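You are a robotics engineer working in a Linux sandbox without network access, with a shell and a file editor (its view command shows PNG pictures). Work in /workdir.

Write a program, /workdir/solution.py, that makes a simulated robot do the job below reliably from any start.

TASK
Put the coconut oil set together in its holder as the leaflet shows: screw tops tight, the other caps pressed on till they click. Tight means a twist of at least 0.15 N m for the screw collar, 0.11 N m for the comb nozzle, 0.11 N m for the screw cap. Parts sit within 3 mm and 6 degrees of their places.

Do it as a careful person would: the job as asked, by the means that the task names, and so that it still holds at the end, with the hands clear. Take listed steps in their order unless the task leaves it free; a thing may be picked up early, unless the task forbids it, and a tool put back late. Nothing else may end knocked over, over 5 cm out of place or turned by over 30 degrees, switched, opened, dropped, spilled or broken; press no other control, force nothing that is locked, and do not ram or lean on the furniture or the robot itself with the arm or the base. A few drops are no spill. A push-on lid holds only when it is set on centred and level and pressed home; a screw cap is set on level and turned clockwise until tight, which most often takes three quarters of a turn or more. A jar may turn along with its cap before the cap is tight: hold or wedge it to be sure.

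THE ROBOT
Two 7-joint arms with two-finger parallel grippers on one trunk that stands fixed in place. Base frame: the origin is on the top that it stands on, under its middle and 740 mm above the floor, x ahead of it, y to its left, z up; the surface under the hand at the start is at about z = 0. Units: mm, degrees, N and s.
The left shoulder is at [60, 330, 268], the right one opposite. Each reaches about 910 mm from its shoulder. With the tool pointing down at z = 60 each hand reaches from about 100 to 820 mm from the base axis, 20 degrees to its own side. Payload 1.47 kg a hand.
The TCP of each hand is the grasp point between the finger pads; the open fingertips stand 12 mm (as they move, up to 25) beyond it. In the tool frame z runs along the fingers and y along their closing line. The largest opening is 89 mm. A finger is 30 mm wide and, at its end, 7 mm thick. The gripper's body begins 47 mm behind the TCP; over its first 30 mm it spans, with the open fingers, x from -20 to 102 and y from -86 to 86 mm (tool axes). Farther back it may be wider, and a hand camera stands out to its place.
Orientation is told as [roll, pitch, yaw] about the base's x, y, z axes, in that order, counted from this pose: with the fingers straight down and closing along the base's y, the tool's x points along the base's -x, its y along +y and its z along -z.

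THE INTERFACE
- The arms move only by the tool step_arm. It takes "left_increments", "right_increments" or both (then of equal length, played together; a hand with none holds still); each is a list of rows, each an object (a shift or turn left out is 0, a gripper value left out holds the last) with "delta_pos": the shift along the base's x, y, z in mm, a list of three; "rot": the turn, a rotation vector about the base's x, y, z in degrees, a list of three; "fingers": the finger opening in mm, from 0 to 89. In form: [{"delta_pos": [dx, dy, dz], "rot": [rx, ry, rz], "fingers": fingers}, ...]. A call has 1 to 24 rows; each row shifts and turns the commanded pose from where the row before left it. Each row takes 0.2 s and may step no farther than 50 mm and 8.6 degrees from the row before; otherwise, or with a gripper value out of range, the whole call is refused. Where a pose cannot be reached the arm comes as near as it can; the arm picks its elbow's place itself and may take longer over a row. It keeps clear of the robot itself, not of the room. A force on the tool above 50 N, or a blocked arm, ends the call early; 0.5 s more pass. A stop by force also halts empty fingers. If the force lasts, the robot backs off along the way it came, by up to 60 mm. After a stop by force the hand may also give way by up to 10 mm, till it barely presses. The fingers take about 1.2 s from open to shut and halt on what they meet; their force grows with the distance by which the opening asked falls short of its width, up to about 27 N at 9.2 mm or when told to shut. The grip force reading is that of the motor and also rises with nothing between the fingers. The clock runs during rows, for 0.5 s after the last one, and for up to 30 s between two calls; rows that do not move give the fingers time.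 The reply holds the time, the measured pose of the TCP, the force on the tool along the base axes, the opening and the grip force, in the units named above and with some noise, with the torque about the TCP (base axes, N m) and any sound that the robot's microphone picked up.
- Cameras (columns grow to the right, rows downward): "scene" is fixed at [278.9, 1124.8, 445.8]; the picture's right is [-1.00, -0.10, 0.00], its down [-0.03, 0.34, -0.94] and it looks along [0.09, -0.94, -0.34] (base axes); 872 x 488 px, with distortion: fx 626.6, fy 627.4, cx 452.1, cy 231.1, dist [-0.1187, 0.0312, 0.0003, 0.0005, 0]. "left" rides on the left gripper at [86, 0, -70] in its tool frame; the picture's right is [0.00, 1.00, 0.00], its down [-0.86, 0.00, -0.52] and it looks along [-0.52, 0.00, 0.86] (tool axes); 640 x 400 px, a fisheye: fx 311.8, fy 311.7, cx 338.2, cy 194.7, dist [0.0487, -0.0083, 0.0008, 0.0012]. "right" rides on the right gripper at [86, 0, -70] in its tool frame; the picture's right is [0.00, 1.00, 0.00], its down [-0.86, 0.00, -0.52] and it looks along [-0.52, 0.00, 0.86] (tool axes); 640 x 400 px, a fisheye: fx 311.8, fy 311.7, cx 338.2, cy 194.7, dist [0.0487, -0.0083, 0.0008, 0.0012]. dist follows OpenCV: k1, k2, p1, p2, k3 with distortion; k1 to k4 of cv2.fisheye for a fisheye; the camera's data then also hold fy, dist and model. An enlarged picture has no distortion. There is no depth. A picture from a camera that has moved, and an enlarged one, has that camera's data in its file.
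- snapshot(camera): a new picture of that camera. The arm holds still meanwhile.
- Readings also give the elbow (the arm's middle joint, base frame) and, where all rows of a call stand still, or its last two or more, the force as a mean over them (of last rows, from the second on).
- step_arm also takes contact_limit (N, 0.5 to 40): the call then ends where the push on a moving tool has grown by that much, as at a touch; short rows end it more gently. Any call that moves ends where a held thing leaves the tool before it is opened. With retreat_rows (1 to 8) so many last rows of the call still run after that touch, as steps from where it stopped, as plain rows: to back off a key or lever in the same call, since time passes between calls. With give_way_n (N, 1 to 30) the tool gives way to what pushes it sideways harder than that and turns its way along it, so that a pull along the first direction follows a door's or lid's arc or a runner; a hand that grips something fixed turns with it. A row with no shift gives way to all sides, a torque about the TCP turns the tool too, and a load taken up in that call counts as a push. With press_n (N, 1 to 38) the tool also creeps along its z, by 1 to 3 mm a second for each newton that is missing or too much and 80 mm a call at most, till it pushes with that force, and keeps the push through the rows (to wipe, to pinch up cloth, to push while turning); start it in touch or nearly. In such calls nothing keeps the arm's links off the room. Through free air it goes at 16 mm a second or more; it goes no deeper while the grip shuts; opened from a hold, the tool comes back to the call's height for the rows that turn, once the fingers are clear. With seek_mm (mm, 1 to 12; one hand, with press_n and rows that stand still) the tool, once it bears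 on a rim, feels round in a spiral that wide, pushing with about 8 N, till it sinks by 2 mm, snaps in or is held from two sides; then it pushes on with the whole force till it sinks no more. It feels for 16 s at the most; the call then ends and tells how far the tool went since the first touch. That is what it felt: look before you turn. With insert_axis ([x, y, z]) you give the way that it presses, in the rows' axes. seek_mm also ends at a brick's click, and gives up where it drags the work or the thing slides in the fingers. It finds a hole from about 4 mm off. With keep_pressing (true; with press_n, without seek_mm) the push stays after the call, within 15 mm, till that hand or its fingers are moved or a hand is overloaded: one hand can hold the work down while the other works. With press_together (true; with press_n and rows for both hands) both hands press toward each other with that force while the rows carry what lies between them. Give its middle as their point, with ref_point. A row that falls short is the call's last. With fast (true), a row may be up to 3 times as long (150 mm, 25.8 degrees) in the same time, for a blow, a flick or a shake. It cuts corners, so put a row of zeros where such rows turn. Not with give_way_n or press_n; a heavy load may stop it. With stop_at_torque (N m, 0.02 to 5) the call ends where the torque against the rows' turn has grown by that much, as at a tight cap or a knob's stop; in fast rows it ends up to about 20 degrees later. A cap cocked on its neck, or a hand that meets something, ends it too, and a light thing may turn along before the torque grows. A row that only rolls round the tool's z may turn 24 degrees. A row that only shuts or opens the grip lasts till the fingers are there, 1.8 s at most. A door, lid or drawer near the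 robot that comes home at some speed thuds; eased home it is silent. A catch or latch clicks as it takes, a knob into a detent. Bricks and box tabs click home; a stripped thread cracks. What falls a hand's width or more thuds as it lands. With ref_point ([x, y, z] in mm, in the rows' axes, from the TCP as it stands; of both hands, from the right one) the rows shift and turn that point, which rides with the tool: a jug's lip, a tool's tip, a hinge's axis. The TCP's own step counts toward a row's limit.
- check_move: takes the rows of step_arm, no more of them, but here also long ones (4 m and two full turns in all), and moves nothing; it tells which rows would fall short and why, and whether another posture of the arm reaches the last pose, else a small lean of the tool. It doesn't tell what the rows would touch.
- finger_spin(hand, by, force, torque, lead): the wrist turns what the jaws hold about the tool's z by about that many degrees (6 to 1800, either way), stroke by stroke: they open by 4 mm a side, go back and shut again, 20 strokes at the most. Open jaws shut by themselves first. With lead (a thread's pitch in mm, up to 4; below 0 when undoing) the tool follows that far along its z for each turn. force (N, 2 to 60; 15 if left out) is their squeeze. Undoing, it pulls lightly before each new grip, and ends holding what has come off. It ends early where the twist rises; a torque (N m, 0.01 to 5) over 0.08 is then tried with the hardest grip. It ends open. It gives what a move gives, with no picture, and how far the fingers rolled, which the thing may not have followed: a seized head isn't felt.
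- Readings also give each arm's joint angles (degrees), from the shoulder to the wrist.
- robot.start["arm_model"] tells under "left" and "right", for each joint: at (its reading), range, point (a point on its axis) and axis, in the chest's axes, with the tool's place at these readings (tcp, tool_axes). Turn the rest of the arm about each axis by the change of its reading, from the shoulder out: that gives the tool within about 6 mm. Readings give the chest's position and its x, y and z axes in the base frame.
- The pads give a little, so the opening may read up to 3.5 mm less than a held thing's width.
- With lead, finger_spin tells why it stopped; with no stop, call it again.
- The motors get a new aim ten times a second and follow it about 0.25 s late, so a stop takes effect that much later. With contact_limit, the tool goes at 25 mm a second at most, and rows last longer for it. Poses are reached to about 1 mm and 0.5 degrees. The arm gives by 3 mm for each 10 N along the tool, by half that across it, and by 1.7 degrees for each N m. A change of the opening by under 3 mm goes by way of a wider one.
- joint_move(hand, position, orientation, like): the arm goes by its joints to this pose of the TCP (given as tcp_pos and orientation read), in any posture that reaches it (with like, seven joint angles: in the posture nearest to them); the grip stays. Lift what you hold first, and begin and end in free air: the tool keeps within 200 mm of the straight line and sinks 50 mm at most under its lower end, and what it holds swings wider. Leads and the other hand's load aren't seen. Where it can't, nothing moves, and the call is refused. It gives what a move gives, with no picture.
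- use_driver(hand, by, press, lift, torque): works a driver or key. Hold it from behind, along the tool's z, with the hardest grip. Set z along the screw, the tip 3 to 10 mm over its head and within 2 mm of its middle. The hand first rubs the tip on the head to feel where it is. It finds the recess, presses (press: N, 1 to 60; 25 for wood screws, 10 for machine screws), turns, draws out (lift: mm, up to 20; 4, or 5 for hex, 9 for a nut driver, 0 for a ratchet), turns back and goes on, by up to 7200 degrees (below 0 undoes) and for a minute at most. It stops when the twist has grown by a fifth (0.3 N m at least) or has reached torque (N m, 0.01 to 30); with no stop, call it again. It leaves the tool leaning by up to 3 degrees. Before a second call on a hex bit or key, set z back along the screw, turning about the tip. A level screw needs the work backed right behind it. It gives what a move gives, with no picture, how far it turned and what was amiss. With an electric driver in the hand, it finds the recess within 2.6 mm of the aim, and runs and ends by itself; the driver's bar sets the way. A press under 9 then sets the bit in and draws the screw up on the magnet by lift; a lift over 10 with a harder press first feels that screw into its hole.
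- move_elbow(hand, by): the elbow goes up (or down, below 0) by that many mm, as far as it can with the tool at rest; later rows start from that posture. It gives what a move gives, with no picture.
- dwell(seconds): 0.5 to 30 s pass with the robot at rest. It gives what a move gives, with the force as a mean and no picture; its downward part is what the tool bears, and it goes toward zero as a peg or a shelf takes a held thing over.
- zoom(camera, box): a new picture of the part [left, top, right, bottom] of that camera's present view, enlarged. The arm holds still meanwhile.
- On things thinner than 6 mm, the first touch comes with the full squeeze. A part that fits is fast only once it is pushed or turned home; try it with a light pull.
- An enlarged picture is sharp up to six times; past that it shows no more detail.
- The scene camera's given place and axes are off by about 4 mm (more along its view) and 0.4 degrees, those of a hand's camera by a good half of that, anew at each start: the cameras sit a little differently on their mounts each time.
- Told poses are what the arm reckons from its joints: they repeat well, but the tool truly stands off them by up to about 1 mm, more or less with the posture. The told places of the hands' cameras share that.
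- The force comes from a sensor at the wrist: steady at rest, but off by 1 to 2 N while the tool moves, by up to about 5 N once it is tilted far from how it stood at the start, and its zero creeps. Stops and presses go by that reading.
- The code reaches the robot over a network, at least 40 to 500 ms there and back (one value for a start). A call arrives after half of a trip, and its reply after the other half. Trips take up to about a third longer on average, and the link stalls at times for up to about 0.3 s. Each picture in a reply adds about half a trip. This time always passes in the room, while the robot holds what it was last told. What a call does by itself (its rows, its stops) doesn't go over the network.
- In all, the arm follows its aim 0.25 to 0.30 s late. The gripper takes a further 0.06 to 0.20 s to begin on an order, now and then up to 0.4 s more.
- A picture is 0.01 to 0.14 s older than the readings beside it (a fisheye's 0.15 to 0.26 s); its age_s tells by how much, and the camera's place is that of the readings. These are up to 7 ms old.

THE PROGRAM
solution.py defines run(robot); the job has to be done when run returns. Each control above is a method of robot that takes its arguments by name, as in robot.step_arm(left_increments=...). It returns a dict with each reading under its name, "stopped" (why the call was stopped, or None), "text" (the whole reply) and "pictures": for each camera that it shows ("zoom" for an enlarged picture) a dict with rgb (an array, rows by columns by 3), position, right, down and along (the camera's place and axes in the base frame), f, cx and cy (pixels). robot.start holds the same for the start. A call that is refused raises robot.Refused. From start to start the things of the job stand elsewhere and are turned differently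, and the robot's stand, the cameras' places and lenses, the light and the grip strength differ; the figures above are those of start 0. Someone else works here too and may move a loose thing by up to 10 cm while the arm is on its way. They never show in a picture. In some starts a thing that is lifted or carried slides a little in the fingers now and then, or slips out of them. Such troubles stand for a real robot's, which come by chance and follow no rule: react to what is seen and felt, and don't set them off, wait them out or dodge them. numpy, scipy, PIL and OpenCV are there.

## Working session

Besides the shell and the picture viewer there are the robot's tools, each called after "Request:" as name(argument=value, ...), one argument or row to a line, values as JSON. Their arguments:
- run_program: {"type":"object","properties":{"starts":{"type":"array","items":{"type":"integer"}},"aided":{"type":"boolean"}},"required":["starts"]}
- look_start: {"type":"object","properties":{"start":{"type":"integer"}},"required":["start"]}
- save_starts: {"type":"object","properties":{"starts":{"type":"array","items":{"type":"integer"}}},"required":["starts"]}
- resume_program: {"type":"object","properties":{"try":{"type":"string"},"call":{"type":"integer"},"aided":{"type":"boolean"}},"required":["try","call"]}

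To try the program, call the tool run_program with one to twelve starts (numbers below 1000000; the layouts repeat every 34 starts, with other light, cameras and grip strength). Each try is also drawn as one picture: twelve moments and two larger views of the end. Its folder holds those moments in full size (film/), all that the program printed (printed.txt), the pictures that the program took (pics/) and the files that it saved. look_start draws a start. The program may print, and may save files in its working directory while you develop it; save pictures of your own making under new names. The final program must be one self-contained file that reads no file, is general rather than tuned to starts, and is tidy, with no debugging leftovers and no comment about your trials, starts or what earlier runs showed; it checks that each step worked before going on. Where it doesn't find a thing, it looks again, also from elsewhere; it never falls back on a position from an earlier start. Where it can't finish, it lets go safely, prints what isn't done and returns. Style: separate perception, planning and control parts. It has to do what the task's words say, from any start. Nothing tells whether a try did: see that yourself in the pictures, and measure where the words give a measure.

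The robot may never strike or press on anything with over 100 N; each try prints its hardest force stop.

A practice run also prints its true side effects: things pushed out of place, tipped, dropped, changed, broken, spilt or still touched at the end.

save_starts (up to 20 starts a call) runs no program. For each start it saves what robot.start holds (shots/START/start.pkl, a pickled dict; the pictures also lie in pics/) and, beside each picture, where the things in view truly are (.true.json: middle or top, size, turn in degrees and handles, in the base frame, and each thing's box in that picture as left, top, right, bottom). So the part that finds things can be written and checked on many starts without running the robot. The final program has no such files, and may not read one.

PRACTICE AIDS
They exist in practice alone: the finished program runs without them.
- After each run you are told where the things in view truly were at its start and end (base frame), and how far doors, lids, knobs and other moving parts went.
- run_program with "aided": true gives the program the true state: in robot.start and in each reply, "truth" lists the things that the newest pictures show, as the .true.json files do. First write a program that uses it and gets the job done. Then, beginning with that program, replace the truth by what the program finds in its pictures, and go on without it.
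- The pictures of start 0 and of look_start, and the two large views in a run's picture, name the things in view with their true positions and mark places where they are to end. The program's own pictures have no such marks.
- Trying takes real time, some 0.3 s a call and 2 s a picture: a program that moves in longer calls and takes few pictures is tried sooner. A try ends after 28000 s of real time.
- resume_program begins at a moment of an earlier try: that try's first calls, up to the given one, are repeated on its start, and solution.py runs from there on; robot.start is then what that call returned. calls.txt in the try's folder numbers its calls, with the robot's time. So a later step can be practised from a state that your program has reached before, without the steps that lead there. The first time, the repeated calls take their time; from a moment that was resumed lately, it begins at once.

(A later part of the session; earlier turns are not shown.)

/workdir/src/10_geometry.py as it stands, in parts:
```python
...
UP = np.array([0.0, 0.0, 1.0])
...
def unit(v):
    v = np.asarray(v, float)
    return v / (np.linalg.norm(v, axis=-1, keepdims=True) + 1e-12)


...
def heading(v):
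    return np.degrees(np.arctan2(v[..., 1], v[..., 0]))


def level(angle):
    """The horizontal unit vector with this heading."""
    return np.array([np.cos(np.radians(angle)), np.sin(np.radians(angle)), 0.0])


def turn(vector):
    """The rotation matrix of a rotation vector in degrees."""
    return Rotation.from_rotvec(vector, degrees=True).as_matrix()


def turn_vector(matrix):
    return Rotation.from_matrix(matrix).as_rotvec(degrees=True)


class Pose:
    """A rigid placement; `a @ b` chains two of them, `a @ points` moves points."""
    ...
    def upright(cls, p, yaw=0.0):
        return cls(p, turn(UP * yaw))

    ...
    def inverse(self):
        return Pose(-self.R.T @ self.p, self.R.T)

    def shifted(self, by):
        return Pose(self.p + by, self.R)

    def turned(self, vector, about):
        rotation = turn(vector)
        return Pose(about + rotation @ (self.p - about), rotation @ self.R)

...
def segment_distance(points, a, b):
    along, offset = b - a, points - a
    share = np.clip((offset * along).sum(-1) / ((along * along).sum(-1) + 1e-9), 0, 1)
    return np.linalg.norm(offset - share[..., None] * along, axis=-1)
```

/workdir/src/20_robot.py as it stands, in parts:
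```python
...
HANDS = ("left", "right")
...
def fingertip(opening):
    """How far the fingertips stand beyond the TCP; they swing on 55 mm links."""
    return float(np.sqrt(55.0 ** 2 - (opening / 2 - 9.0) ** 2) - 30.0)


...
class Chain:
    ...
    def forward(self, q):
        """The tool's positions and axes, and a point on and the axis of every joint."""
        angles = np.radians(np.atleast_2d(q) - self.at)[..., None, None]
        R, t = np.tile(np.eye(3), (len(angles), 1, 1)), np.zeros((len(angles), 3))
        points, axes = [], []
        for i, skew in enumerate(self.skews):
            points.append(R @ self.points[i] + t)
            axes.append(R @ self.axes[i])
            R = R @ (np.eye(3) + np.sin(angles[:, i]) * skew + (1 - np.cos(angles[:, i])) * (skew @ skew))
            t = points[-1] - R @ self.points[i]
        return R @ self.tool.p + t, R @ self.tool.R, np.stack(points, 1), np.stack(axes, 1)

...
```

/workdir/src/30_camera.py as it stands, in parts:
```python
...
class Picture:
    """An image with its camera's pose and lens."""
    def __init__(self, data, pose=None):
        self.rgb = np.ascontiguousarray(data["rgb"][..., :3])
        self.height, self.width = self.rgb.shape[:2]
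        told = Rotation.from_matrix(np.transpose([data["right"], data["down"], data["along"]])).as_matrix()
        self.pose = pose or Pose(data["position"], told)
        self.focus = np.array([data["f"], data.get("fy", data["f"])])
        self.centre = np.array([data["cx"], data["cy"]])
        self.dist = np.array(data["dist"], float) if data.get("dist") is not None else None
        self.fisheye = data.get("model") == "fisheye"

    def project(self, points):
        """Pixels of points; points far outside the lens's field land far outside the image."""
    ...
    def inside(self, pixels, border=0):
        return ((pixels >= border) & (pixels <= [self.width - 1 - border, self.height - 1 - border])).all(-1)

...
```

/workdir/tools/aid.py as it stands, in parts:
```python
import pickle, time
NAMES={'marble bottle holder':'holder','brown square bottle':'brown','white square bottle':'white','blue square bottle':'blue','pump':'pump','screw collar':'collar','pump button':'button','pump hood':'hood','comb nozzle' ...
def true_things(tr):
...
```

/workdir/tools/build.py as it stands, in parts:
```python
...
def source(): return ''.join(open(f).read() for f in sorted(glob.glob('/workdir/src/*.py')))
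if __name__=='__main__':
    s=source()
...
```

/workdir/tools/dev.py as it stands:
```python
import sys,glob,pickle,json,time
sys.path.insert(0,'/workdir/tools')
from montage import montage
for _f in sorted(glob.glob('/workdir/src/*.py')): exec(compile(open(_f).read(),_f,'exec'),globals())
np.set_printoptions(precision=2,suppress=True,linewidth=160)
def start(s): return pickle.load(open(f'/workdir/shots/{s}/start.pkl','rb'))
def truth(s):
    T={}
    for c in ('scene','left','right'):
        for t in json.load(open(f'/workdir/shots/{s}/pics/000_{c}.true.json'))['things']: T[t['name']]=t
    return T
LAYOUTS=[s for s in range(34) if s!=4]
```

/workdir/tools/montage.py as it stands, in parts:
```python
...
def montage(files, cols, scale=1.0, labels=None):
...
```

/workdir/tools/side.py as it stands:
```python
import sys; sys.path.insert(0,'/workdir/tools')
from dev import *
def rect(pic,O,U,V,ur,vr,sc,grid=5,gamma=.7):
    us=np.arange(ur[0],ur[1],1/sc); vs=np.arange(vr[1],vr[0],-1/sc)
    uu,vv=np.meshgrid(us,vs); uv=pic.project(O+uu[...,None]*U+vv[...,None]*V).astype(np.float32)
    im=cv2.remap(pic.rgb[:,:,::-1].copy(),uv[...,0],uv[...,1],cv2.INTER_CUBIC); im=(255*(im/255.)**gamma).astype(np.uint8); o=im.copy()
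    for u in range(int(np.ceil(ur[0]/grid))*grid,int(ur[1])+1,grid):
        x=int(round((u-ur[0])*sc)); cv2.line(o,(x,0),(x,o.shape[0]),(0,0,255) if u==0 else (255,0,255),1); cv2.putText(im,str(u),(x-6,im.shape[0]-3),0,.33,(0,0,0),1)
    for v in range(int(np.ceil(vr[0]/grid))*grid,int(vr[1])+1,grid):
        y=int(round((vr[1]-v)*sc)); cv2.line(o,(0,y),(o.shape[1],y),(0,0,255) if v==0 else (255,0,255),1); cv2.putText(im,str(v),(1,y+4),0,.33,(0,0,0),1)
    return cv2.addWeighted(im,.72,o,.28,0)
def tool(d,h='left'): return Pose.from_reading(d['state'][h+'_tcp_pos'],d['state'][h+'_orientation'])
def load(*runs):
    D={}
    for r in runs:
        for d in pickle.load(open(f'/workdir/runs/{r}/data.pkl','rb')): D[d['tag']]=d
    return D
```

View /workdir/view/m1.png

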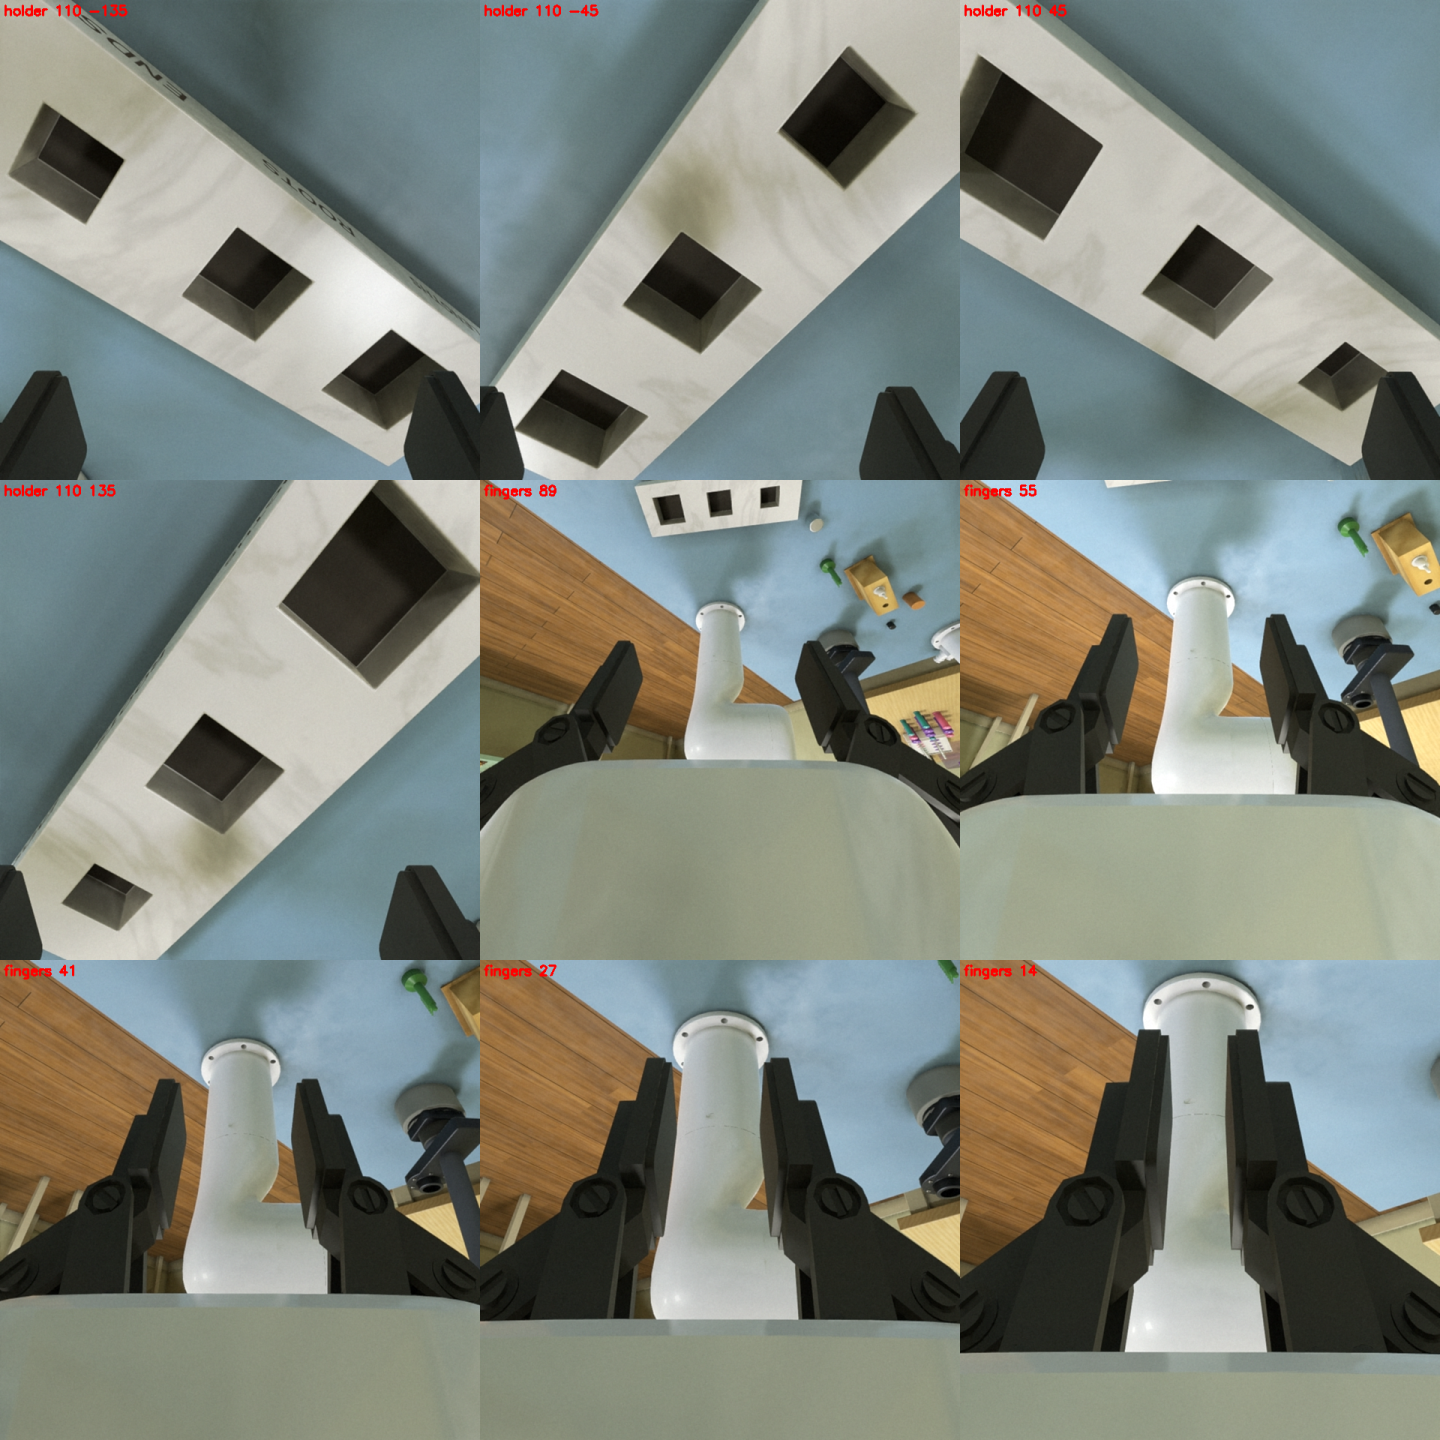

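```bash
cd /workdir && cat > src/34_shapes.py <<'E'


# ======================================================================================
# Perception: shapes and their edges
# ======================================================================================

def circle(radius, z, count=48):
    angles = np.linspace(0, 2 * np.pi, count, endpoint=False)
    return np.c_[radius * np.cos(angles), radius * np.sin(angles), np.full(count, z)]


def rectangle(x, y, z, rounding=0.0):
    """A ring of corners; x and y are (from, to)."""
    corners = []
    for k, (cx, cy) in enumerate(((x[1], y[1]), (x[0], y[1]), (x[0], y[0]), (x[1], y[0]))):
        middle = np.array([cx, cy, z]) - rounding * np.sqrt(2) * level(90 * k + 45)
        corners += [middle + rounding * level(90 * k + a) for a in (np.linspace(0, 90, 5) if rounding else (0,))]
    return np.array(corners)


def lathe(*profile):
    """A convex solid of revolution from (radius, height) pairs, bottom first."""
    return Piece([circle(r, z) for r, z in profile])


def block(x, y, z):
    return Piece([rectangle(x, y, height) for height in z])


class Piece:
    """A convex solid spanned by rings of corners, with its edges and the faces beside them."""

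    def __init__(self, rings, creases=True):
        self.rings = rings = np.array(rings, float)
        after = np.roll(rings, -1, 1)
        sides = unit(np.cross(after[1:] - rings[:-1], rings[1:] - after[:-1]))
        ends = [unit(np.cross(rings[k], after[k]).sum(0)) * sign for k, sign in ((0, -1), (-1, 1))]
        faces = np.concatenate([np.broadcast_to(ends[0], rings[:1].shape), sides, np.broadcast_to(ends[1], rings[:1].shape)])
        self.edges = np.concatenate([np.stack([rings, after, faces[:-1], faces[1:]], 2),
                                     np.stack([rings[:-1], rings[1:], np.roll(sides, 1, 1), sides], 2)]).reshape(-1, 4, 3)
        self.sharp = creases & ((self.edges[:, 2] * self.edges[:, 3]).sum(1) < 0.8)
        self.normals = np.vstack([sides.reshape(-1, 3), ends])
        self.offsets = (self.normals * np.vstack([rings[:-1].reshape(-1, 3), rings[0, 0], rings[-1, 0]])).sum(1)
        self.middle = (rings.max((0, 1)) + rings.min((0, 1))) / 2
        self.reach = np.linalg.norm(rings - self.middle, axis=2).max()

    def moved(self, pose):
        return Piece(pose @ self.rings, self.sharp.any())

    def hides(self, points, eye, grown):
        hidden = segment_distance(self.middle, points, eye) < self.reach + 2 * max(grown, 0)
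        outside = points[hidden] @ self.normals.T - self.offsets - grown
        change = (eye - points[hidden]) @ self.normals.T
        crossing = -outside / np.where(np.abs(change) < 1e-9, 1e-9, change)
        enters = np.where(change < 0, crossing, 0).max(1, initial=0)
        hidden[hidden] = enters < np.where(change >= 0, crossing, 1).min(1, initial=1)
        return hidden


class Shape:
    """Convex pieces, and lines that lie on their faces: (corners, the face's normal) each."""

    def __init__(self, pieces, lines=()):
        self.pieces = pieces
        marks = [np.stack(np.broadcast_arrays(corners[:-1], corners[1:], normal, normal), 1) for corners, normal in lines]
        self.edges = np.concatenate([piece.edges for piece in pieces] + marks)
        self.sharp = np.concatenate([piece.sharp for piece in pieces] + [np.ones(len(m), bool) for m in marks])
        self.corners = np.vstack([piece.rings.reshape(-1, 3) for piece in pieces])
        self.middle = (self.corners.max(0) + self.corners.min(0)) / 2

    def hides(self, pose, points, eye, grown):
        """Which points the shape, at this pose and grown by so much, hides from the eye."""
        back = pose.inverse()
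        points, eye = back @ points, back @ eye
        return np.any([piece.hides(points, eye, grown) for piece in self.pieces], 0)

    def outline(self, pose, picture, covers=(), count=300):
        """Points on the edges that the picture should show, and the edges' directions, in the shape's frame."""
        eye = pose.inverse() @ picture.pose.p
        a, b, one, other = np.moveaxis(self.edges, 1, 0)
        sight = unit(eye - a)
        facing = np.stack([(one * sight).sum(1), (other * sight).sum(1)])
        shown = (facing.prod(0) < 0) | (self.sharp & (facing.min(0) > 0.08))
        a, b = a[shown], b[shown]
        lengths = np.r_[0, np.cumsum(np.linalg.norm(np.cross(b - a, sight[shown]), axis=1) / np.linalg.norm(eye - a, axis=1))]
        at = np.interp((np.arange(count) + 0.5) / count * lengths[-1], lengths, np.arange(len(lengths)))
        index = np.minimum(at.astype(int), len(a) - 1)
        points = a[index] + (at - index)[:, None] * (b - a)[index]
        seen = ~self.hides(Pose(), points, eye, -0.1) & picture.inside(picture.project(pose @ points), 3)
        for shape, place in covers:
            seen[seen] = ~shape.hides(place, pose @ points[seen], picture.pose.p, 0.3)
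        return points[seen], unit(b - a)[index[seen]]


def loop(corners, normal=UP):
    return np.vstack([corners, corners[:1]]), np.array(normal, float)
E
cat > src/36_fitting.py <<'E'


# ======================================================================================
# Perception: fitting a shape to the edges in pictures
# ======================================================================================

class Fit:
    """A pose found in pictures, and the share of the shape's edges that they bear out."""

    def __init__(self, pose, support=0.0, count=0):
        self.pose, self.support, self.count = pose, support, count


class Fitter:
    """Fits one shape; `views` pairs each picture with the (shape, pose) of what may cover it.

    A change of pose has six numbers: a shift in mm and a turn in degrees about the shape's middle,
    both in `axes`. `slack` tells how large each of them may be; 0 fixes it.
    """

    def __init__(self, shape, views, axes=np.eye(3)):
        self.shape, self.views, self.axes = shape, views, axes

    def changed(self, pose, change):
        return pose.turned(self.axes @ change[3:], pose @ self.shape.middle).shifted(self.axes @ change[:3])

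    def edges(self, pose, count):
        """For each view: the picture, the points on the edges, their pixels and the normals there."""
        for picture, covers in self.views:
            points, along = self.shape.outline(pose, picture, covers, count)
            if len(points):
                pixels = picture.project(pose @ points)
                tangent = unit(picture.project(pose @ (points + 0.1 * along)) - pixels)
                yield picture, pose @ points, pixels, tangent[:, ::-1] * [1, -1]

    def search(self, pose, slack, step, keep=3):
        """The best few poses on a grid whose steps move the shape by about `step` mm."""
        middle = pose @ self.shape.middle
        arm = np.linalg.norm(self.shape.corners - self.shape.middle, axis=1).mean()
        steps = np.r_[[step] * 3, [np.degrees(step / arm)] * 3]
        grid = np.stack(np.meshgrid(*[np.arange(-n, n + 1) * s for n, s in zip(np.round(slack / steps), steps)],
                                    indexing="ij"), -1)
        changes = grid.reshape(-1, 6)
        rotations = turn(changes[:, 3:] @ self.axes.T).astype(np.float32)
        centres = (middle + changes[:, :3] @ self.axes.T).astype(np.float32)
        score = np.zeros(len(changes))
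        for picture, points, _, normals in self.edges(pose, 130):
            blur = step * picture.focus[0] / np.linalg.norm(middle - picture.pose.p)
            moved = (points - middle).astype(np.float32) @ rotations.transpose(0, 2, 1) + centres[:, None]
            score += picture.edginess(picture.project(moved), normals, blur).sum(1)
        score = score.reshape(grid.shape[:-1])
        peaks = np.flatnonzero(score == ndimage.maximum_filter(score, 3))
        return [self.changed(pose, changes[i]) for i in peaks[np.argsort(-score.ravel()[peaks])][:keep]]

    def refine(self, pose, slack, reach, prior=None):
        """Draws the shape onto the edges that lie within about `reach` mm."""
        free, prior = np.asarray(slack) > 0, prior or pose
        weights = 1 / np.asarray(slack, float)[free]
        support = count = 0
        for share in (1, 1, 0.6, 0.4, 0.25, 0.15, 0.1):
            middle = pose @ self.shape.middle
            spent = np.r_[(middle - prior @ self.shape.middle) @ self.axes, turn_vector(pose.R @ prior.R.T) @ self.axes]
            rows, misses, support, count = [np.diag(weights)], [-spent[free] * weights], 0, 0
            for picture, points, pixels, normals in self.edges(pose, 300):
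                scale = picture.focus[0] / np.linalg.norm(middle - picture.pose.p)
                width = max(share * reach * scale, 1.2)
                offsets, strength = picture.edges_near(pixels, normals, width)
                pull = np.stack([((picture.project(points + 0.05 * axis) - pixels) * normals).sum(1) / 0.05
                                 for axis in self.axes.T], 1)
                J = np.c_[pull, np.radians(np.cross((points - middle) @ self.axes, pull))][:, free]
                trust = np.sqrt(strength) / (1 + (offsets / width) ** 2) / (2 * width)
                rows.append(J * trust[:, None])
                misses.append(offsets * trust)
                support += (strength * np.exp(-(offsets / max(0.2 * scale, 1.2)) ** 2 / 2)).sum()
                count += len(points)
            change = np.zeros(6)
            change[free] = np.linalg.lstsq(np.vstack(rows), np.concatenate(misses), rcond=None)[0]
            pose = self.changed(pose, change)
        return Fit(pose, support / max(count, 1), count)

    def find(self, pose, span, step, slack=None, keep=3):
        """Searches within `span` of the pose and refines what it finds."""
        span = np.array(span, float)
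        slack = span if slack is None else np.array(slack, float)
        fits = [self.refine(found, slack, 1.2 * step, pose) for found in self.search(pose, span, step, keep)]
        return max(fits, key=lambda fit: fit.support)
E
cat >> src/30_camera.py <<'E'

    @functools.cached_property
    def slopes(self):
        """Colour gradients along the columns and rows, in units of what makes a clear edge."""
        smooth = cv2.GaussianBlur(np.sqrt(self.rgb.astype(np.float32) + 12), (0, 0), 1.0)
        slopes = [cv2.Sobel(smooth, cv2.CV_32F, *order, ksize=1) for order in ((1, 0), (0, 1))]
        grain = np.median(np.linalg.norm(np.dstack(slopes), axis=2))
        return [slope / (0.1 + 2 * grain) for slope in slopes]

    def edges_near(self, pixels, normals, width):
        """How far along its normal each pixel's likeliest edge lies, and how clear that is (0 to 1)."""
        steps = np.arange(-np.ceil(2.5 * width), np.ceil(2.5 * width) + 1)
        tangents = normals[:, ::-1] * [1, -1]
        spots = (pixels[:, None, None] + steps[:, None, None] * normals[:, None, None]
                 + np.array([-2, 0, 2])[:, None] * tangents[:, None, None]).astype(np.float32).reshape(len(pixels), -1, 2)
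        dx, dy = (cv2.remap(slope, spots, None, cv2.INTER_LINEAR).reshape(len(pixels), -1, 3, 3).mean(2) for slope in self.slopes)
        across, along = (np.linalg.norm(dx * v[:, :1, None] + dy * v[:, 1:, None], axis=2) for v in (normals, tangents))
        before, here, after = across[:, :-2], across[:, 1:-1], across[:, 2:]
        clear = np.maximum(here - 2 * along[:, 1:-1], 0) * ((here >= before) & (here > after))
        offsets = steps[1:-1] + 0.5 * (after - before) / np.maximum(2 * here - before - after, 1e-6)
        best = np.argmax(np.sqrt(clear) * np.exp(-(steps[1:-1] / width) ** 2 / 2), 1)[:, None]
        clear, offsets = (np.take_along_axis(v, best, 1)[:, 0] for v in (clear, offsets))
        return np.where(clear > 0, offsets, 0), clear ** 2 / (clear ** 2 + 1)

    @functools.cached_property
    def directed_edges(self):
        """The clearness of edges, sorted into eight directions."""
        dx, dy = self.slopes
        xx, yy, xy = (cv2.blur((a * b).sum(2), (3, 3)) for a, b in ((dx, dx), (dy, dy), (dx, dy)))
        power, angle = np.hypot(xx - yy, 2 * xy), np.arctan2(2 * xy, xx - yy)
        clear = power / (power + 4)
        return [clear * np.exp(4 * (np.cos(angle - k * np.pi / 4) - 1)).astype(np.float32) for k in range(8)]

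    def edginess(self, pixels, normals, blur):
        """How clear an edge with these normals runs within `blur` pixels of each pixel."""
        shrink = max(1, int(blur / 2))
        if (shrink, round(blur / shrink)) not in self.spread_edges:
            size = shrink * round(blur / shrink) | 1
            maps = [cv2.dilate(edges, np.ones((size, size)))[::shrink, ::shrink] for edges in self.directed_edges]
            maps = [cv2.GaussianBlur(m, (0, 0), 0.8) - 0.6 * cv2.GaussianBlur(m, (0, 0), 6) for m in maps]
            self.spread_edges[shrink, round(blur / shrink)] = np.pad(maps, ((0, 0), (1, 1), (1, 1)))
        maps = self.spread_edges[shrink, round(blur / shrink)]
        spots = np.clip(pixels / shrink + 1.5, 0, np.array(maps.shape[:0:-1]) - 1).astype(int)
        return maps[np.round(heading(normals) / 22.5).astype(int) % 8, spots[..., 1], spots[..., 0]]
E
sed -i 's/        self.fisheye = data.get("model") == "fisheye"/&\n        self.spread_edges = {}/' src/30_camera.py
cat >> tools/side.py <<'E'
def draw(pic,items,covers=(),sc=1,gamma=.75,count=500):
    im=(255*(pic.rgb[:,:,::-1]/255.)**gamma).astype(np.uint8)
    if sc!=1: im=cv2.resize(im,None,fx=sc,fy=sc,interpolation=cv2.INTER_CUBIC)
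    im=np.ascontiguousarray(im)
    for k,(shape,pose) in enumerate(items):
        P,_=shape.outline(pose,pic,covers,count)
        for u,v in (pic.project(pose@P)+.5)*sc-.5: cv2.circle(im,(int(u*16),int(v*16)),14,[(255,0,255),(0,255,255),(0,0,255)][k%3],-1,cv2.LINE_AA,4)
    return im
E
cat > tools/cal1.py <<'E'
from side import *
def holder(g):
    xs,ws=g[:3],g[3:6]
    return Shape([block((-g[6],g[6]),(-g[7],g[7]),(0,32))],[loop(rectangle((x-w/2,x+w/2),(-w/2,w/2),32)) for x,w in zip(xs,ws)])
if __name__=='__main__':
  g0=np.array([-81.5,0,78.7,43.6,37.6,29.6,125,40])
  ims=[]
  for s in (0,9,12,20):
    D=load(f'014_start{s}'); t=truth(s)['marble bottle holder']; H=Pose.upright(np.array(t['centre'])*[1,1,0],t['yaw'])
    for tag in D:
        if 'holder' not in tag: continue
        pic=Picture(D[tag]); t0=time.time()
        f=Fitter(holder(g0),[(pic,[])]).find(H,[5,5,3,0,0,1],1.5,[5,5,5,1,1,1])
        d=H.inverse()@f.pose
        print(s,tag,d.p,turn_vector(d.R),round(f.support,2),f.count,round(time.time()-t0,2))
        if tag=='holder 110 45': ims.append(draw(pic,[(holder(g0),f.pose)]))
  cv2.imwrite('view/m1.png',montage(ims,2))
E
cd tools && python3 cal1.py; mv view/m1.png ../view/ 2>/dev/null; cd .. ; PYTHONPATH=tools python3 tools/cal1.py >/dev/null
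```

```text
0 holder 110 -135 [-1.29  3.13 -4.47] [ 0.45  0.22 -0.41] 0.85 242 0.2
0 holder 110 -45 [-3.68 -0.3  -3.7 ] [-0.12  0.23 -0.48] 0.86 236 0.16
0 holder wide 110 -45 [-3.14  0.15 -3.55] [ 0.02  0.08 -0.47] 0.77 277 0.14
0 holder 110 45 [-0.53 -2.7  -4.04] [-0.4  -0.2  -0.43] 0.82 230 0.21
0 holder 110 135 [ 1.25  0.43 -3.74] [ 0.08 -0.11 -0.45] 0.83 230 0.16
9 holder 110 -135 [-0.21  1.2  -1.59] [-0.7   0.05 -0.21] 0.86 186 0.18
9 holder 110 -45 [-1.24  0.13 -0.05] [ 0.02  0.01 -0.2 ] 0.85 162 0.17
9 holder wide 110 -45 [-1.47 -0.18  0.1 ] [ 0.01  0.03 -0.24] 0.92 234 0.13
9 holder 110 45 [ 1.72  0.36 -1.31] [ 0.76  0.06 -0.17] 0.85 187 0.18
9 holder 110 135 [ 1.78  1.58 -0.05] [-0.1   0.24 -0.18] 0.85 164 0.15
12 holder 110 -135 [-0.84 -1.41  3.01] [0.11 0.26 0.12] 0.85 201 0.16
12 holder 110 -45 [-0.89  0.9   1.93] [0.6  0.27 0.28] 0.85 202 0.19
12 holder wide 110 -45 [-0.36  0.05  3.03] [ 0.24 -0.09  0.12] 0.78 300 0.13
12 holder 110 45 [0.92 0.36 3.28] [-0.51 -0.13  0.15] 0.86 194 0.15
12 holder 110 135 [ 2.22 -2.54  1.65] [-0.92 -0.01  0.16] 0.84 201 0.19
20 holder 110 -135 [-0.06  2.75 -0.71] [ 0.51  0.21 -0.53] 0.82 214 0.2
20 holder 110 -45 [ 0.76 -0.27  0.47] [-0.7   0.08 -0.68] 0.9 211 0.18
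20 holder wide 110 -45 [ 0.78 -0.55  0.47] [-0.41  0.   -0.77] 0.91 253 0.13
20 holder 110 45 [ 0.04 -2.01 -0.73] [-0.56 -0.02 -0.63] 0.85 207 0.16
20 holder 110 135 [-2.01  0.68  0.27] [ 0.19  0.   -0.68] 0.88 213 0.19Traceback (most recent call last):
  File "/workdir/tools/cal1.py", line 1, in <module>
    from side import *
  File "/workdir/tools/side.py", line 2, in <module>
    from dev import *
  File "/workdir/tools/dev.py", line 3, in <module>
    from montage import montage
  File "/workdir/tools/montage.py", line 1, in <module>
    import sys, cv2, numpy as np
ModuleNotFoundError: No module named 'cv2'
```

View /workdir/view/m1.png

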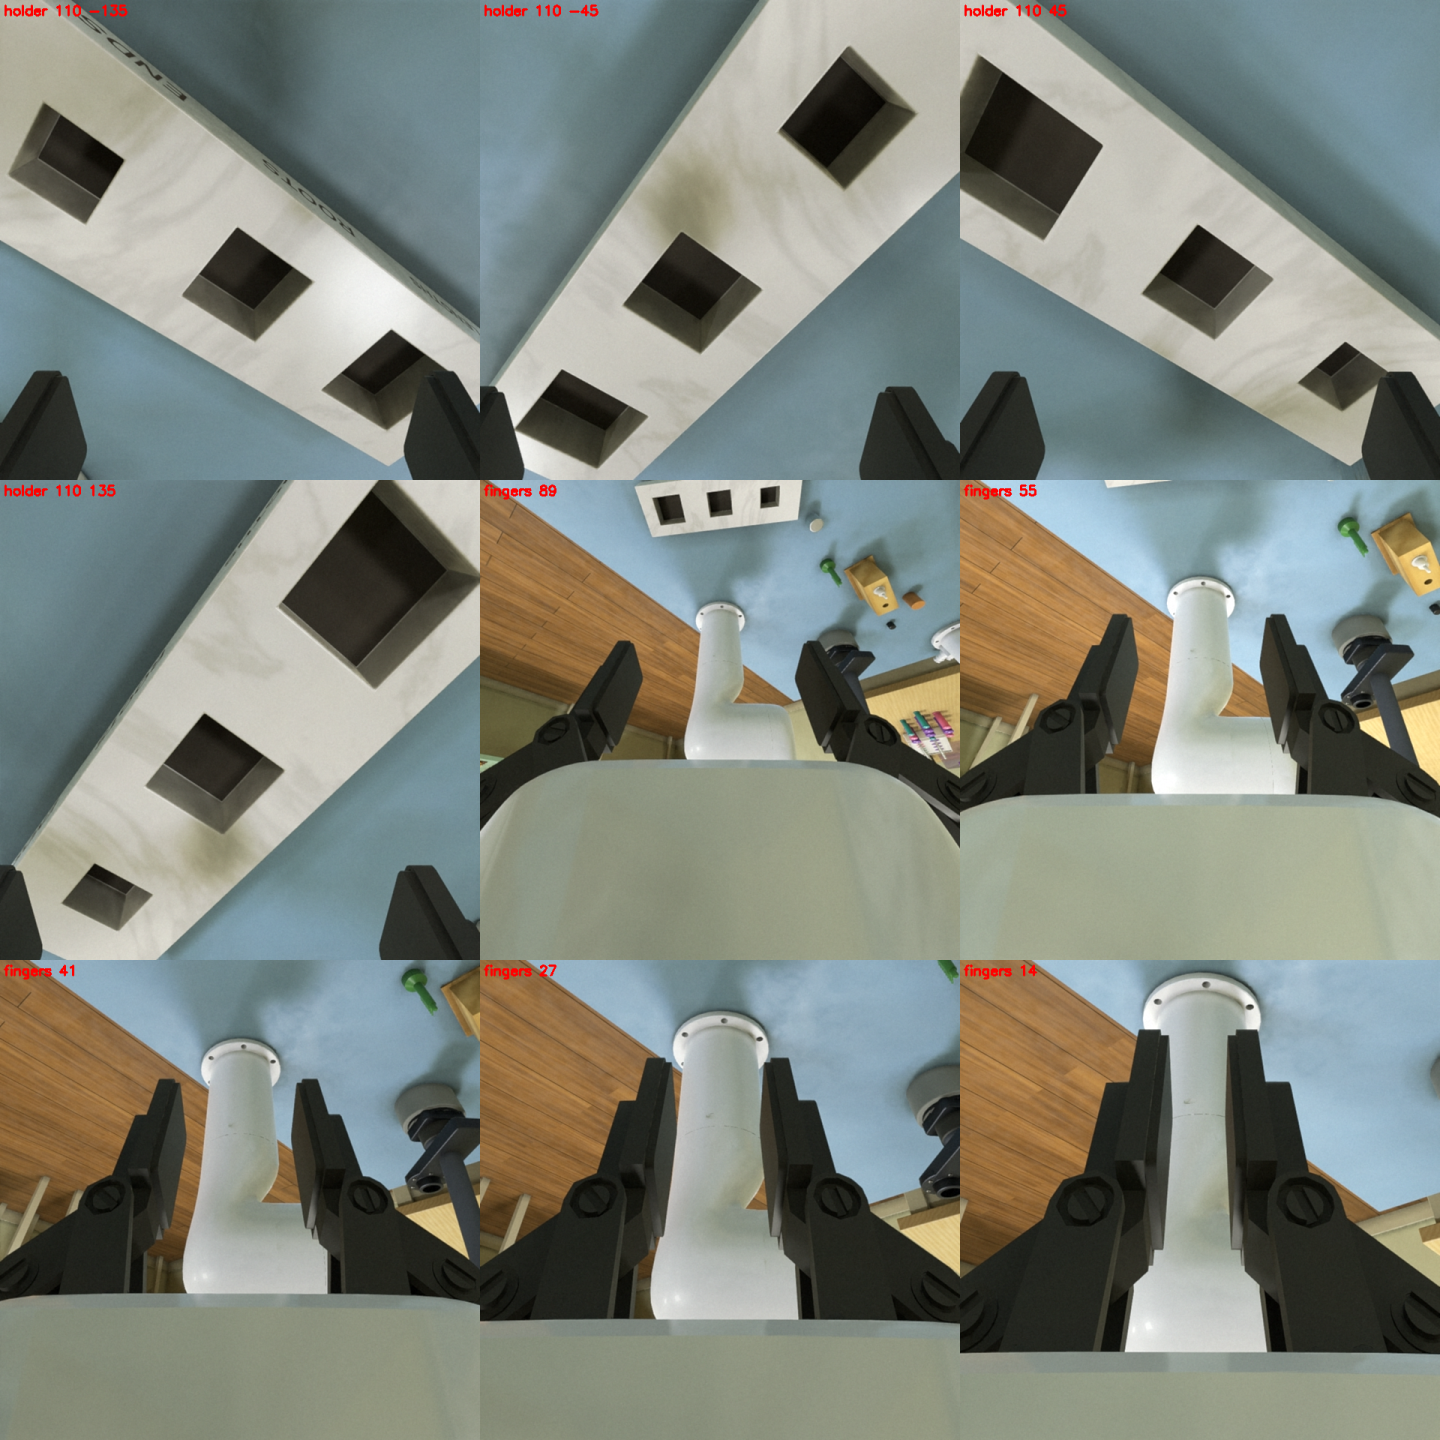

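```bash
cd /workdir && cat > tools/bundle.py <<'E'
from side import *
import copy
def observe(shape,pose,pic,covers=(),width=1.5,count=400):
    P,A=shape.outline(pose,pic,covers,count)
    a,b=shape.edges[:,0],shape.edges[:,1]
    idx=np.argmin(segment_distance(P[:,None],a[None],b[None]),1); fr=((P-a[idx])*(b-a)[idx]).sum(1)/((b-a)[idx]**2).sum(1)
    px=pic.project(pose@P); t=unit(pic.project(pose@(P+.1*A))-px); n=t[:,::-1]*[1,-1]
    off,st=pic.edges_near(px,n,width); k=st>.3
    return idx[k],fr[k],(px+off[:,None]*n)[k],n[k],st[k]
def resid(shape,pose,pic,obs):
    idx,fr,px,n,st=obs; a,b=shape.edges[idx,0],shape.edges[idx,1]
    return ((pic.project(pose@(a+fr[:,None]*(b-a)))-px)*n).sum(1)*np.sqrt(st)
def at(pic,pose):
    p=copy.copy(pic); p.pose=pose; return p
def P6(v): return Pose(v[:3],turn(v[3:6]))
def arm_of(d):
    return min(HANDS,key=lambda h:np.linalg.norm(tool(d,h).p-d['position']))
E
cat > tools/cal2.py <<'E'
from bundle import *
from cal1 import holder
g=np.array([-81.5,0,78.7,43.6,37.6,29.6,125,40]); S=(0,9,12,20); V=[]; x=list(g[:6])
for k,s in enumerate(S):
    D=load(f'014_start{s}'); t=truth(s)['marble bottle holder']; H=Pose.upright(np.array(t['centre'])*[1,1,0],t['yaw'])
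    for tag in D:
        if 'holder' not in tag: continue
        pic=Picture(D[tag]); f=Fitter(holder(g),[(pic,[])]).find(H,[5,5,3,0,0,1],1.5,[5,5,5,1,1,1])
        V.append([k,pic,H,observe(holder(g),f.pose,pic,width=4),tag])
    x+=[0]*9
x=np.array(x,float)
def parts(x,k,pic,H):
    v=x[6+9*k:15+9*k]; return H@Pose.upright([v[6],v[7],0],v[8]),at(pic,pic.pose@P6(v))
def F(x):
    sh=holder(np.r_[x[:6],125,40]); return np.concatenate([resid(sh,*parts(x,k,pic,H),o) for k,pic,H,o,_ in V]+[x[6:].reshape(-1,9)[:,3:6].ravel()/.2*.3])
for it in range(2):
    x=least_squares(F,x,loss='cauchy',f_scale=.5).x; sh=holder(np.r_[x[:6],125,40])
    for v in V: v[3]=observe(sh,*parts(x,*v[:3]),width=1.5)
print(x[:6]); print(x[6:].reshape(-1,9))
for k,pic,H,o,tag in V:
    pose,p=parts(x,k,pic,H); r=resid(sh,pose,p,o); f=Fitter(sh,[(p,[])]).refine(pose,[5,5,5,0,0,1],1); d=pose.inverse()@f.pose
    print(k,tag,len(r),round(1.48*np.median(np.abs(r)),2),d.p,turn_vector(d.R)[2:])
pickle.dump({s:x[6+9*k:12+9*k] for k,s in enumerate(S)},open('tools/mounts.pkl','wb'))
cv2.imwrite('view/m1.png',montage([draw(parts(x,*v[:3])[1],[(sh,parts(x,*v[:3])[0])]) for v in V[3::5]],2))
E
python3 tools/cal2.py
```

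```text
[-82.49  -0.26  77.97  43.56  37.54  29.53]
[[  1.53   0.74  -4.41   0.2   -0.08   0.07  -0.35   0.09  -0.56]
 [  0.56   1.33   0.48  -0.01   0.08  -0.11   1.03   0.84  -0.07]
 [-45.26   8.82   8.56   0.11  15.98 -26.37   0.89  -0.11  30.97]
 [  0.67  -1.6   -0.57  -0.11   0.05  -0.01   0.26   0.33  -0.65]]
0 holder 110 -135 297 0.34 [ 0.04  0.12 -0.2 ] [-0.]
0 holder 110 -45 306 0.25 [ 0.03 -0.03  0.15] [-0.]
0 holder wide 110 -45 345 0.55 [0.08 0.31 0.03] [-0.05]
0 holder 110 45 287 0.24 [-0.15  0.02  0.09] [-0.01]
0 holder 110 135 297 0.21 [-0.02  0.02 -0.02] [-0.01]
1 holder 110 -135 244 0.43 [-0.09 -0.16 -0.32] [0.]
1 holder 110 -45 216 0.41 [-0.01  0.08  0.13] [0.01]
1 holder wide 110 -45 305 0.62 [-0.3  -0.23  0.09] [-0.04]
1 holder 110 45 245 0.44 [ 0.22 -0.04  0.04] [-0.01]
1 holder 110 135 218 0.19 [ 0.04 -0.03  0.18] [0.01]
2 holder 110 -135 264 0.33 [-0.03  0.01  0.11] [0.]
2 holder 110 -45 253 0.48 [-0.14  0.19 -0.35] [-0.01]
2 holder wide 110 -45 369 0.6 [ 0.16 -0.13 -0.02] [-0.01]
2 holder 110 45 255 0.53 [ 0.29 -0.01  0.1 ] [0.01]
2 holder 110 135 252 0.4 [ 0.08 -0.02 -0.16] [-0.]
3 holder 110 -135 260 0.35 [-0.02  0.18 -0.13] [0.01]
3 holder 110 -45 279 0.22 [-0.09  0.02 -0.05] [-0.]
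3 holder wide 110 -45 328 0.89 [-0.2  -0.4  -0.07] [-0.08]
3 holder 110 45 259 0.28 [0.12 0.01 0.04] [-0.]
3 holder 110 135 281 0.19 [ 0.05 -0.02 -0.01] [0.]
```

View /workdir/view/m1.png

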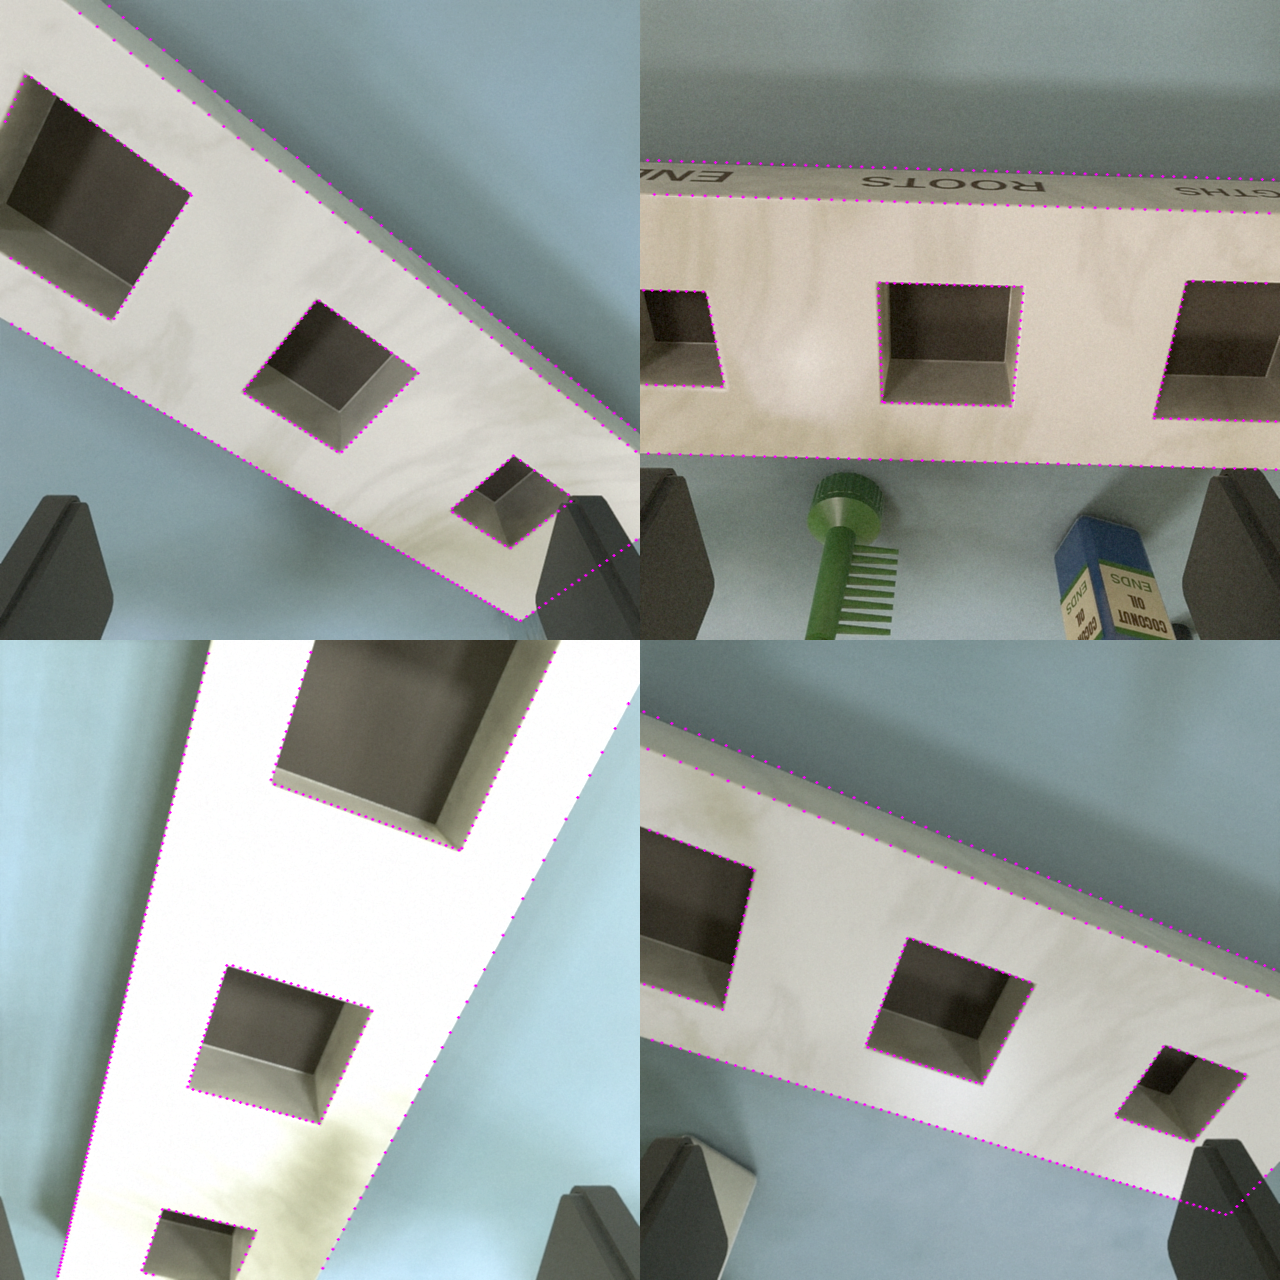

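```bash
cd /workdir && cat > tools/cal2.py <<'E'
from bundle import *
from cal1 import holder
g=np.array([-82.3,0,78.2,43.6,37.6,29.6,125,40]); S=(0,9,12,20); V=[]; x=list(g[:6])+[0,0,0,0]; N=11
for k,s in enumerate(S):
    D=load(f'014_start{s}'); t=truth(s)['marble bottle holder']; H=Pose.upright(np.array(t['centre'])*[1,1,0],t['yaw'])
    for tag in D:
        if 'holder' not in tag: continue
        pic=Picture(D[tag]); f=Fitter(holder(g),[(pic,[])]).find(H,[5,5,3,0,0,1],1.5,[5,5,5,1,1,1])
        V.append([k,pic,H,observe(holder(g),f.pose,pic,width=4),tag])
    x+=[0]*N
x=np.array(x,float)
def parts(x,k,pic,H):
    v=x[10+N*k:10+N+N*k]; p=at(pic,pic.pose@P6(v)); p.centre=pic.centre+(x[6:8] if pic.fisheye else 0*x[8:10])
    return H@Pose([v[6],v[7],0],turn([v[9],v[10],v[8]])),p
def F(x):
    sh=holder(np.r_[x[:6],125,40]); r=np.concatenate([resid(sh,*parts(x,k,pic,H),o) for k,pic,H,o,_ in V])
    v=x[10:].reshape(-1,N)
    return np.r_[np.sign(r)*.5*np.sqrt(np.log1p((r/.5)**2)),v[:,3:6].ravel()/.2*.3,v[:,:3].ravel()/2*.3,x[8:10],x[1]*10]
for it in range(2):
    x=least_squares(F,x).x; sh=holder(np.r_[x[:6],125,40])
    for v in V: v[3]=observe(sh,*parts(x,*v[:3]),width=1.5)
print(x[:10]); print(x[10:].reshape(-1,N))
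for k,pic,H,o,tag in V:
    pose,p=parts(x,k,pic,H); r=resid(sh,pose,p,o); f=Fitter(sh,[(p,[])]).refine(pose,[5,5,5,0,0,1],1); d=pose.inverse()@f.pose
    print(k,tag,len(r),round(1.48*np.median(np.abs(r)),2),d.p,turn_vector(d.R)[2:])
M={s:x[10+N*k:16+N*k] for k,s in enumerate(S)}
pickle.dump(M,open('tools/mounts.pkl','wb'))
ims=[]
for s,tag in((9,'fingers 27'),(12,'fingers 27')):
    d=load(f'014_start{s}')[tag]; h=arm_of(d); T=tool(d,h); pic=Picture(d); pic=at(pic,T.inverse()@pic.pose@P6(M[s])); w=d['state'][h+'_opening']
    ims.append(rect(pic,np.array([16,w/2,fingertip(w)]),np.array([0,1.,0]),np.array([0,0,1.]),(-15,35),(-60,5),15,5,.5))
cv2.imwrite('view/m1.png',montage(ims,2))
E
python3 tools/cal2.py
```

```text
[-82.33  -0.12  78.07  43.55  37.51  29.51  -0.45  -0.55   0.     0.  ]
[[ 1.61  0.66 -4.33  0.18 -0.11  0.12 -0.5   0.04 -0.62 -0.1   0.  ]
 [ 0.71  1.37  0.56  0.01  0.01  0.01  0.9   0.92 -0.21  0.14  0.02]
 [-1.72 -1.95  1.97  0.18  0.33 -0.45  0.73 -0.39  0.68  0.17  0.02]
 [ 0.62 -1.6  -0.51 -0.1   0.06 -0.01  0.15  0.32 -0.64 -0.04 -0.03]]
0 holder 110 -135 299 0.34 [ 0.07  0.11 -0.17] [-0.01]
0 holder 110 -45 306 0.14 [0.04 0.01 0.12] [0.]
0 holder wide 110 -45 345 0.31 [ 0.04 -0.03  0.2 ] [0.01]
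0 holder 110 45 287 0.28 [-0.14 -0.   -0.02] [-0.]
0 holder 110 135 297 0.18 [-0.    0.03 -0.06] [0.]
1 holder 110 -135 240 0.37 [-0.13 -0.11 -0.24] [-0.02]
1 holder 110 -45 216 0.23 [-0.03  0.04  0.07] [0.01]
1 holder wide 110 -45 305 0.22 [-0.1  -0.01  0.29] [-0.01]
1 holder 110 45 245 0.54 [ 0.2   0.06 -0.18] [-0.]
1 holder 110 135 219 0.18 [ 0.   -0.02  0.11] [0.02]
2 holder 110 -135 264 0.52 [-0.06  0.08  0.08] [0.]
2 holder 110 -45 253 1.3 [-0.25  0.11 -0.72] [0.05]
2 holder wide 110 -45 371 0.54 [-0.1  -0.21  0.11] [0.05]
2 holder 110 45 253 0.31 [ 0.16  0.04 -0.02] [0.01]
2 holder 110 135 246 0.68 [ 0.22 -0.06 -0.03] [-0.]
3 holder 110 -135 260 0.32 [-0.02  0.15 -0.11] [-0.01]
3 holder 110 -45 278 0.3 [-0.11 -0.   -0.08] [-0.01]
3 holder wide 110 -45 333 0.33 [-0.09 -0.09  0.14] [-0.04]
3 holder 110 45 260 0.29 [ 0.09 -0.03 -0.03] [0.01]
3 holder 110 135 280 0.16 [ 0.04 -0.02 -0.04] [0.01]
```

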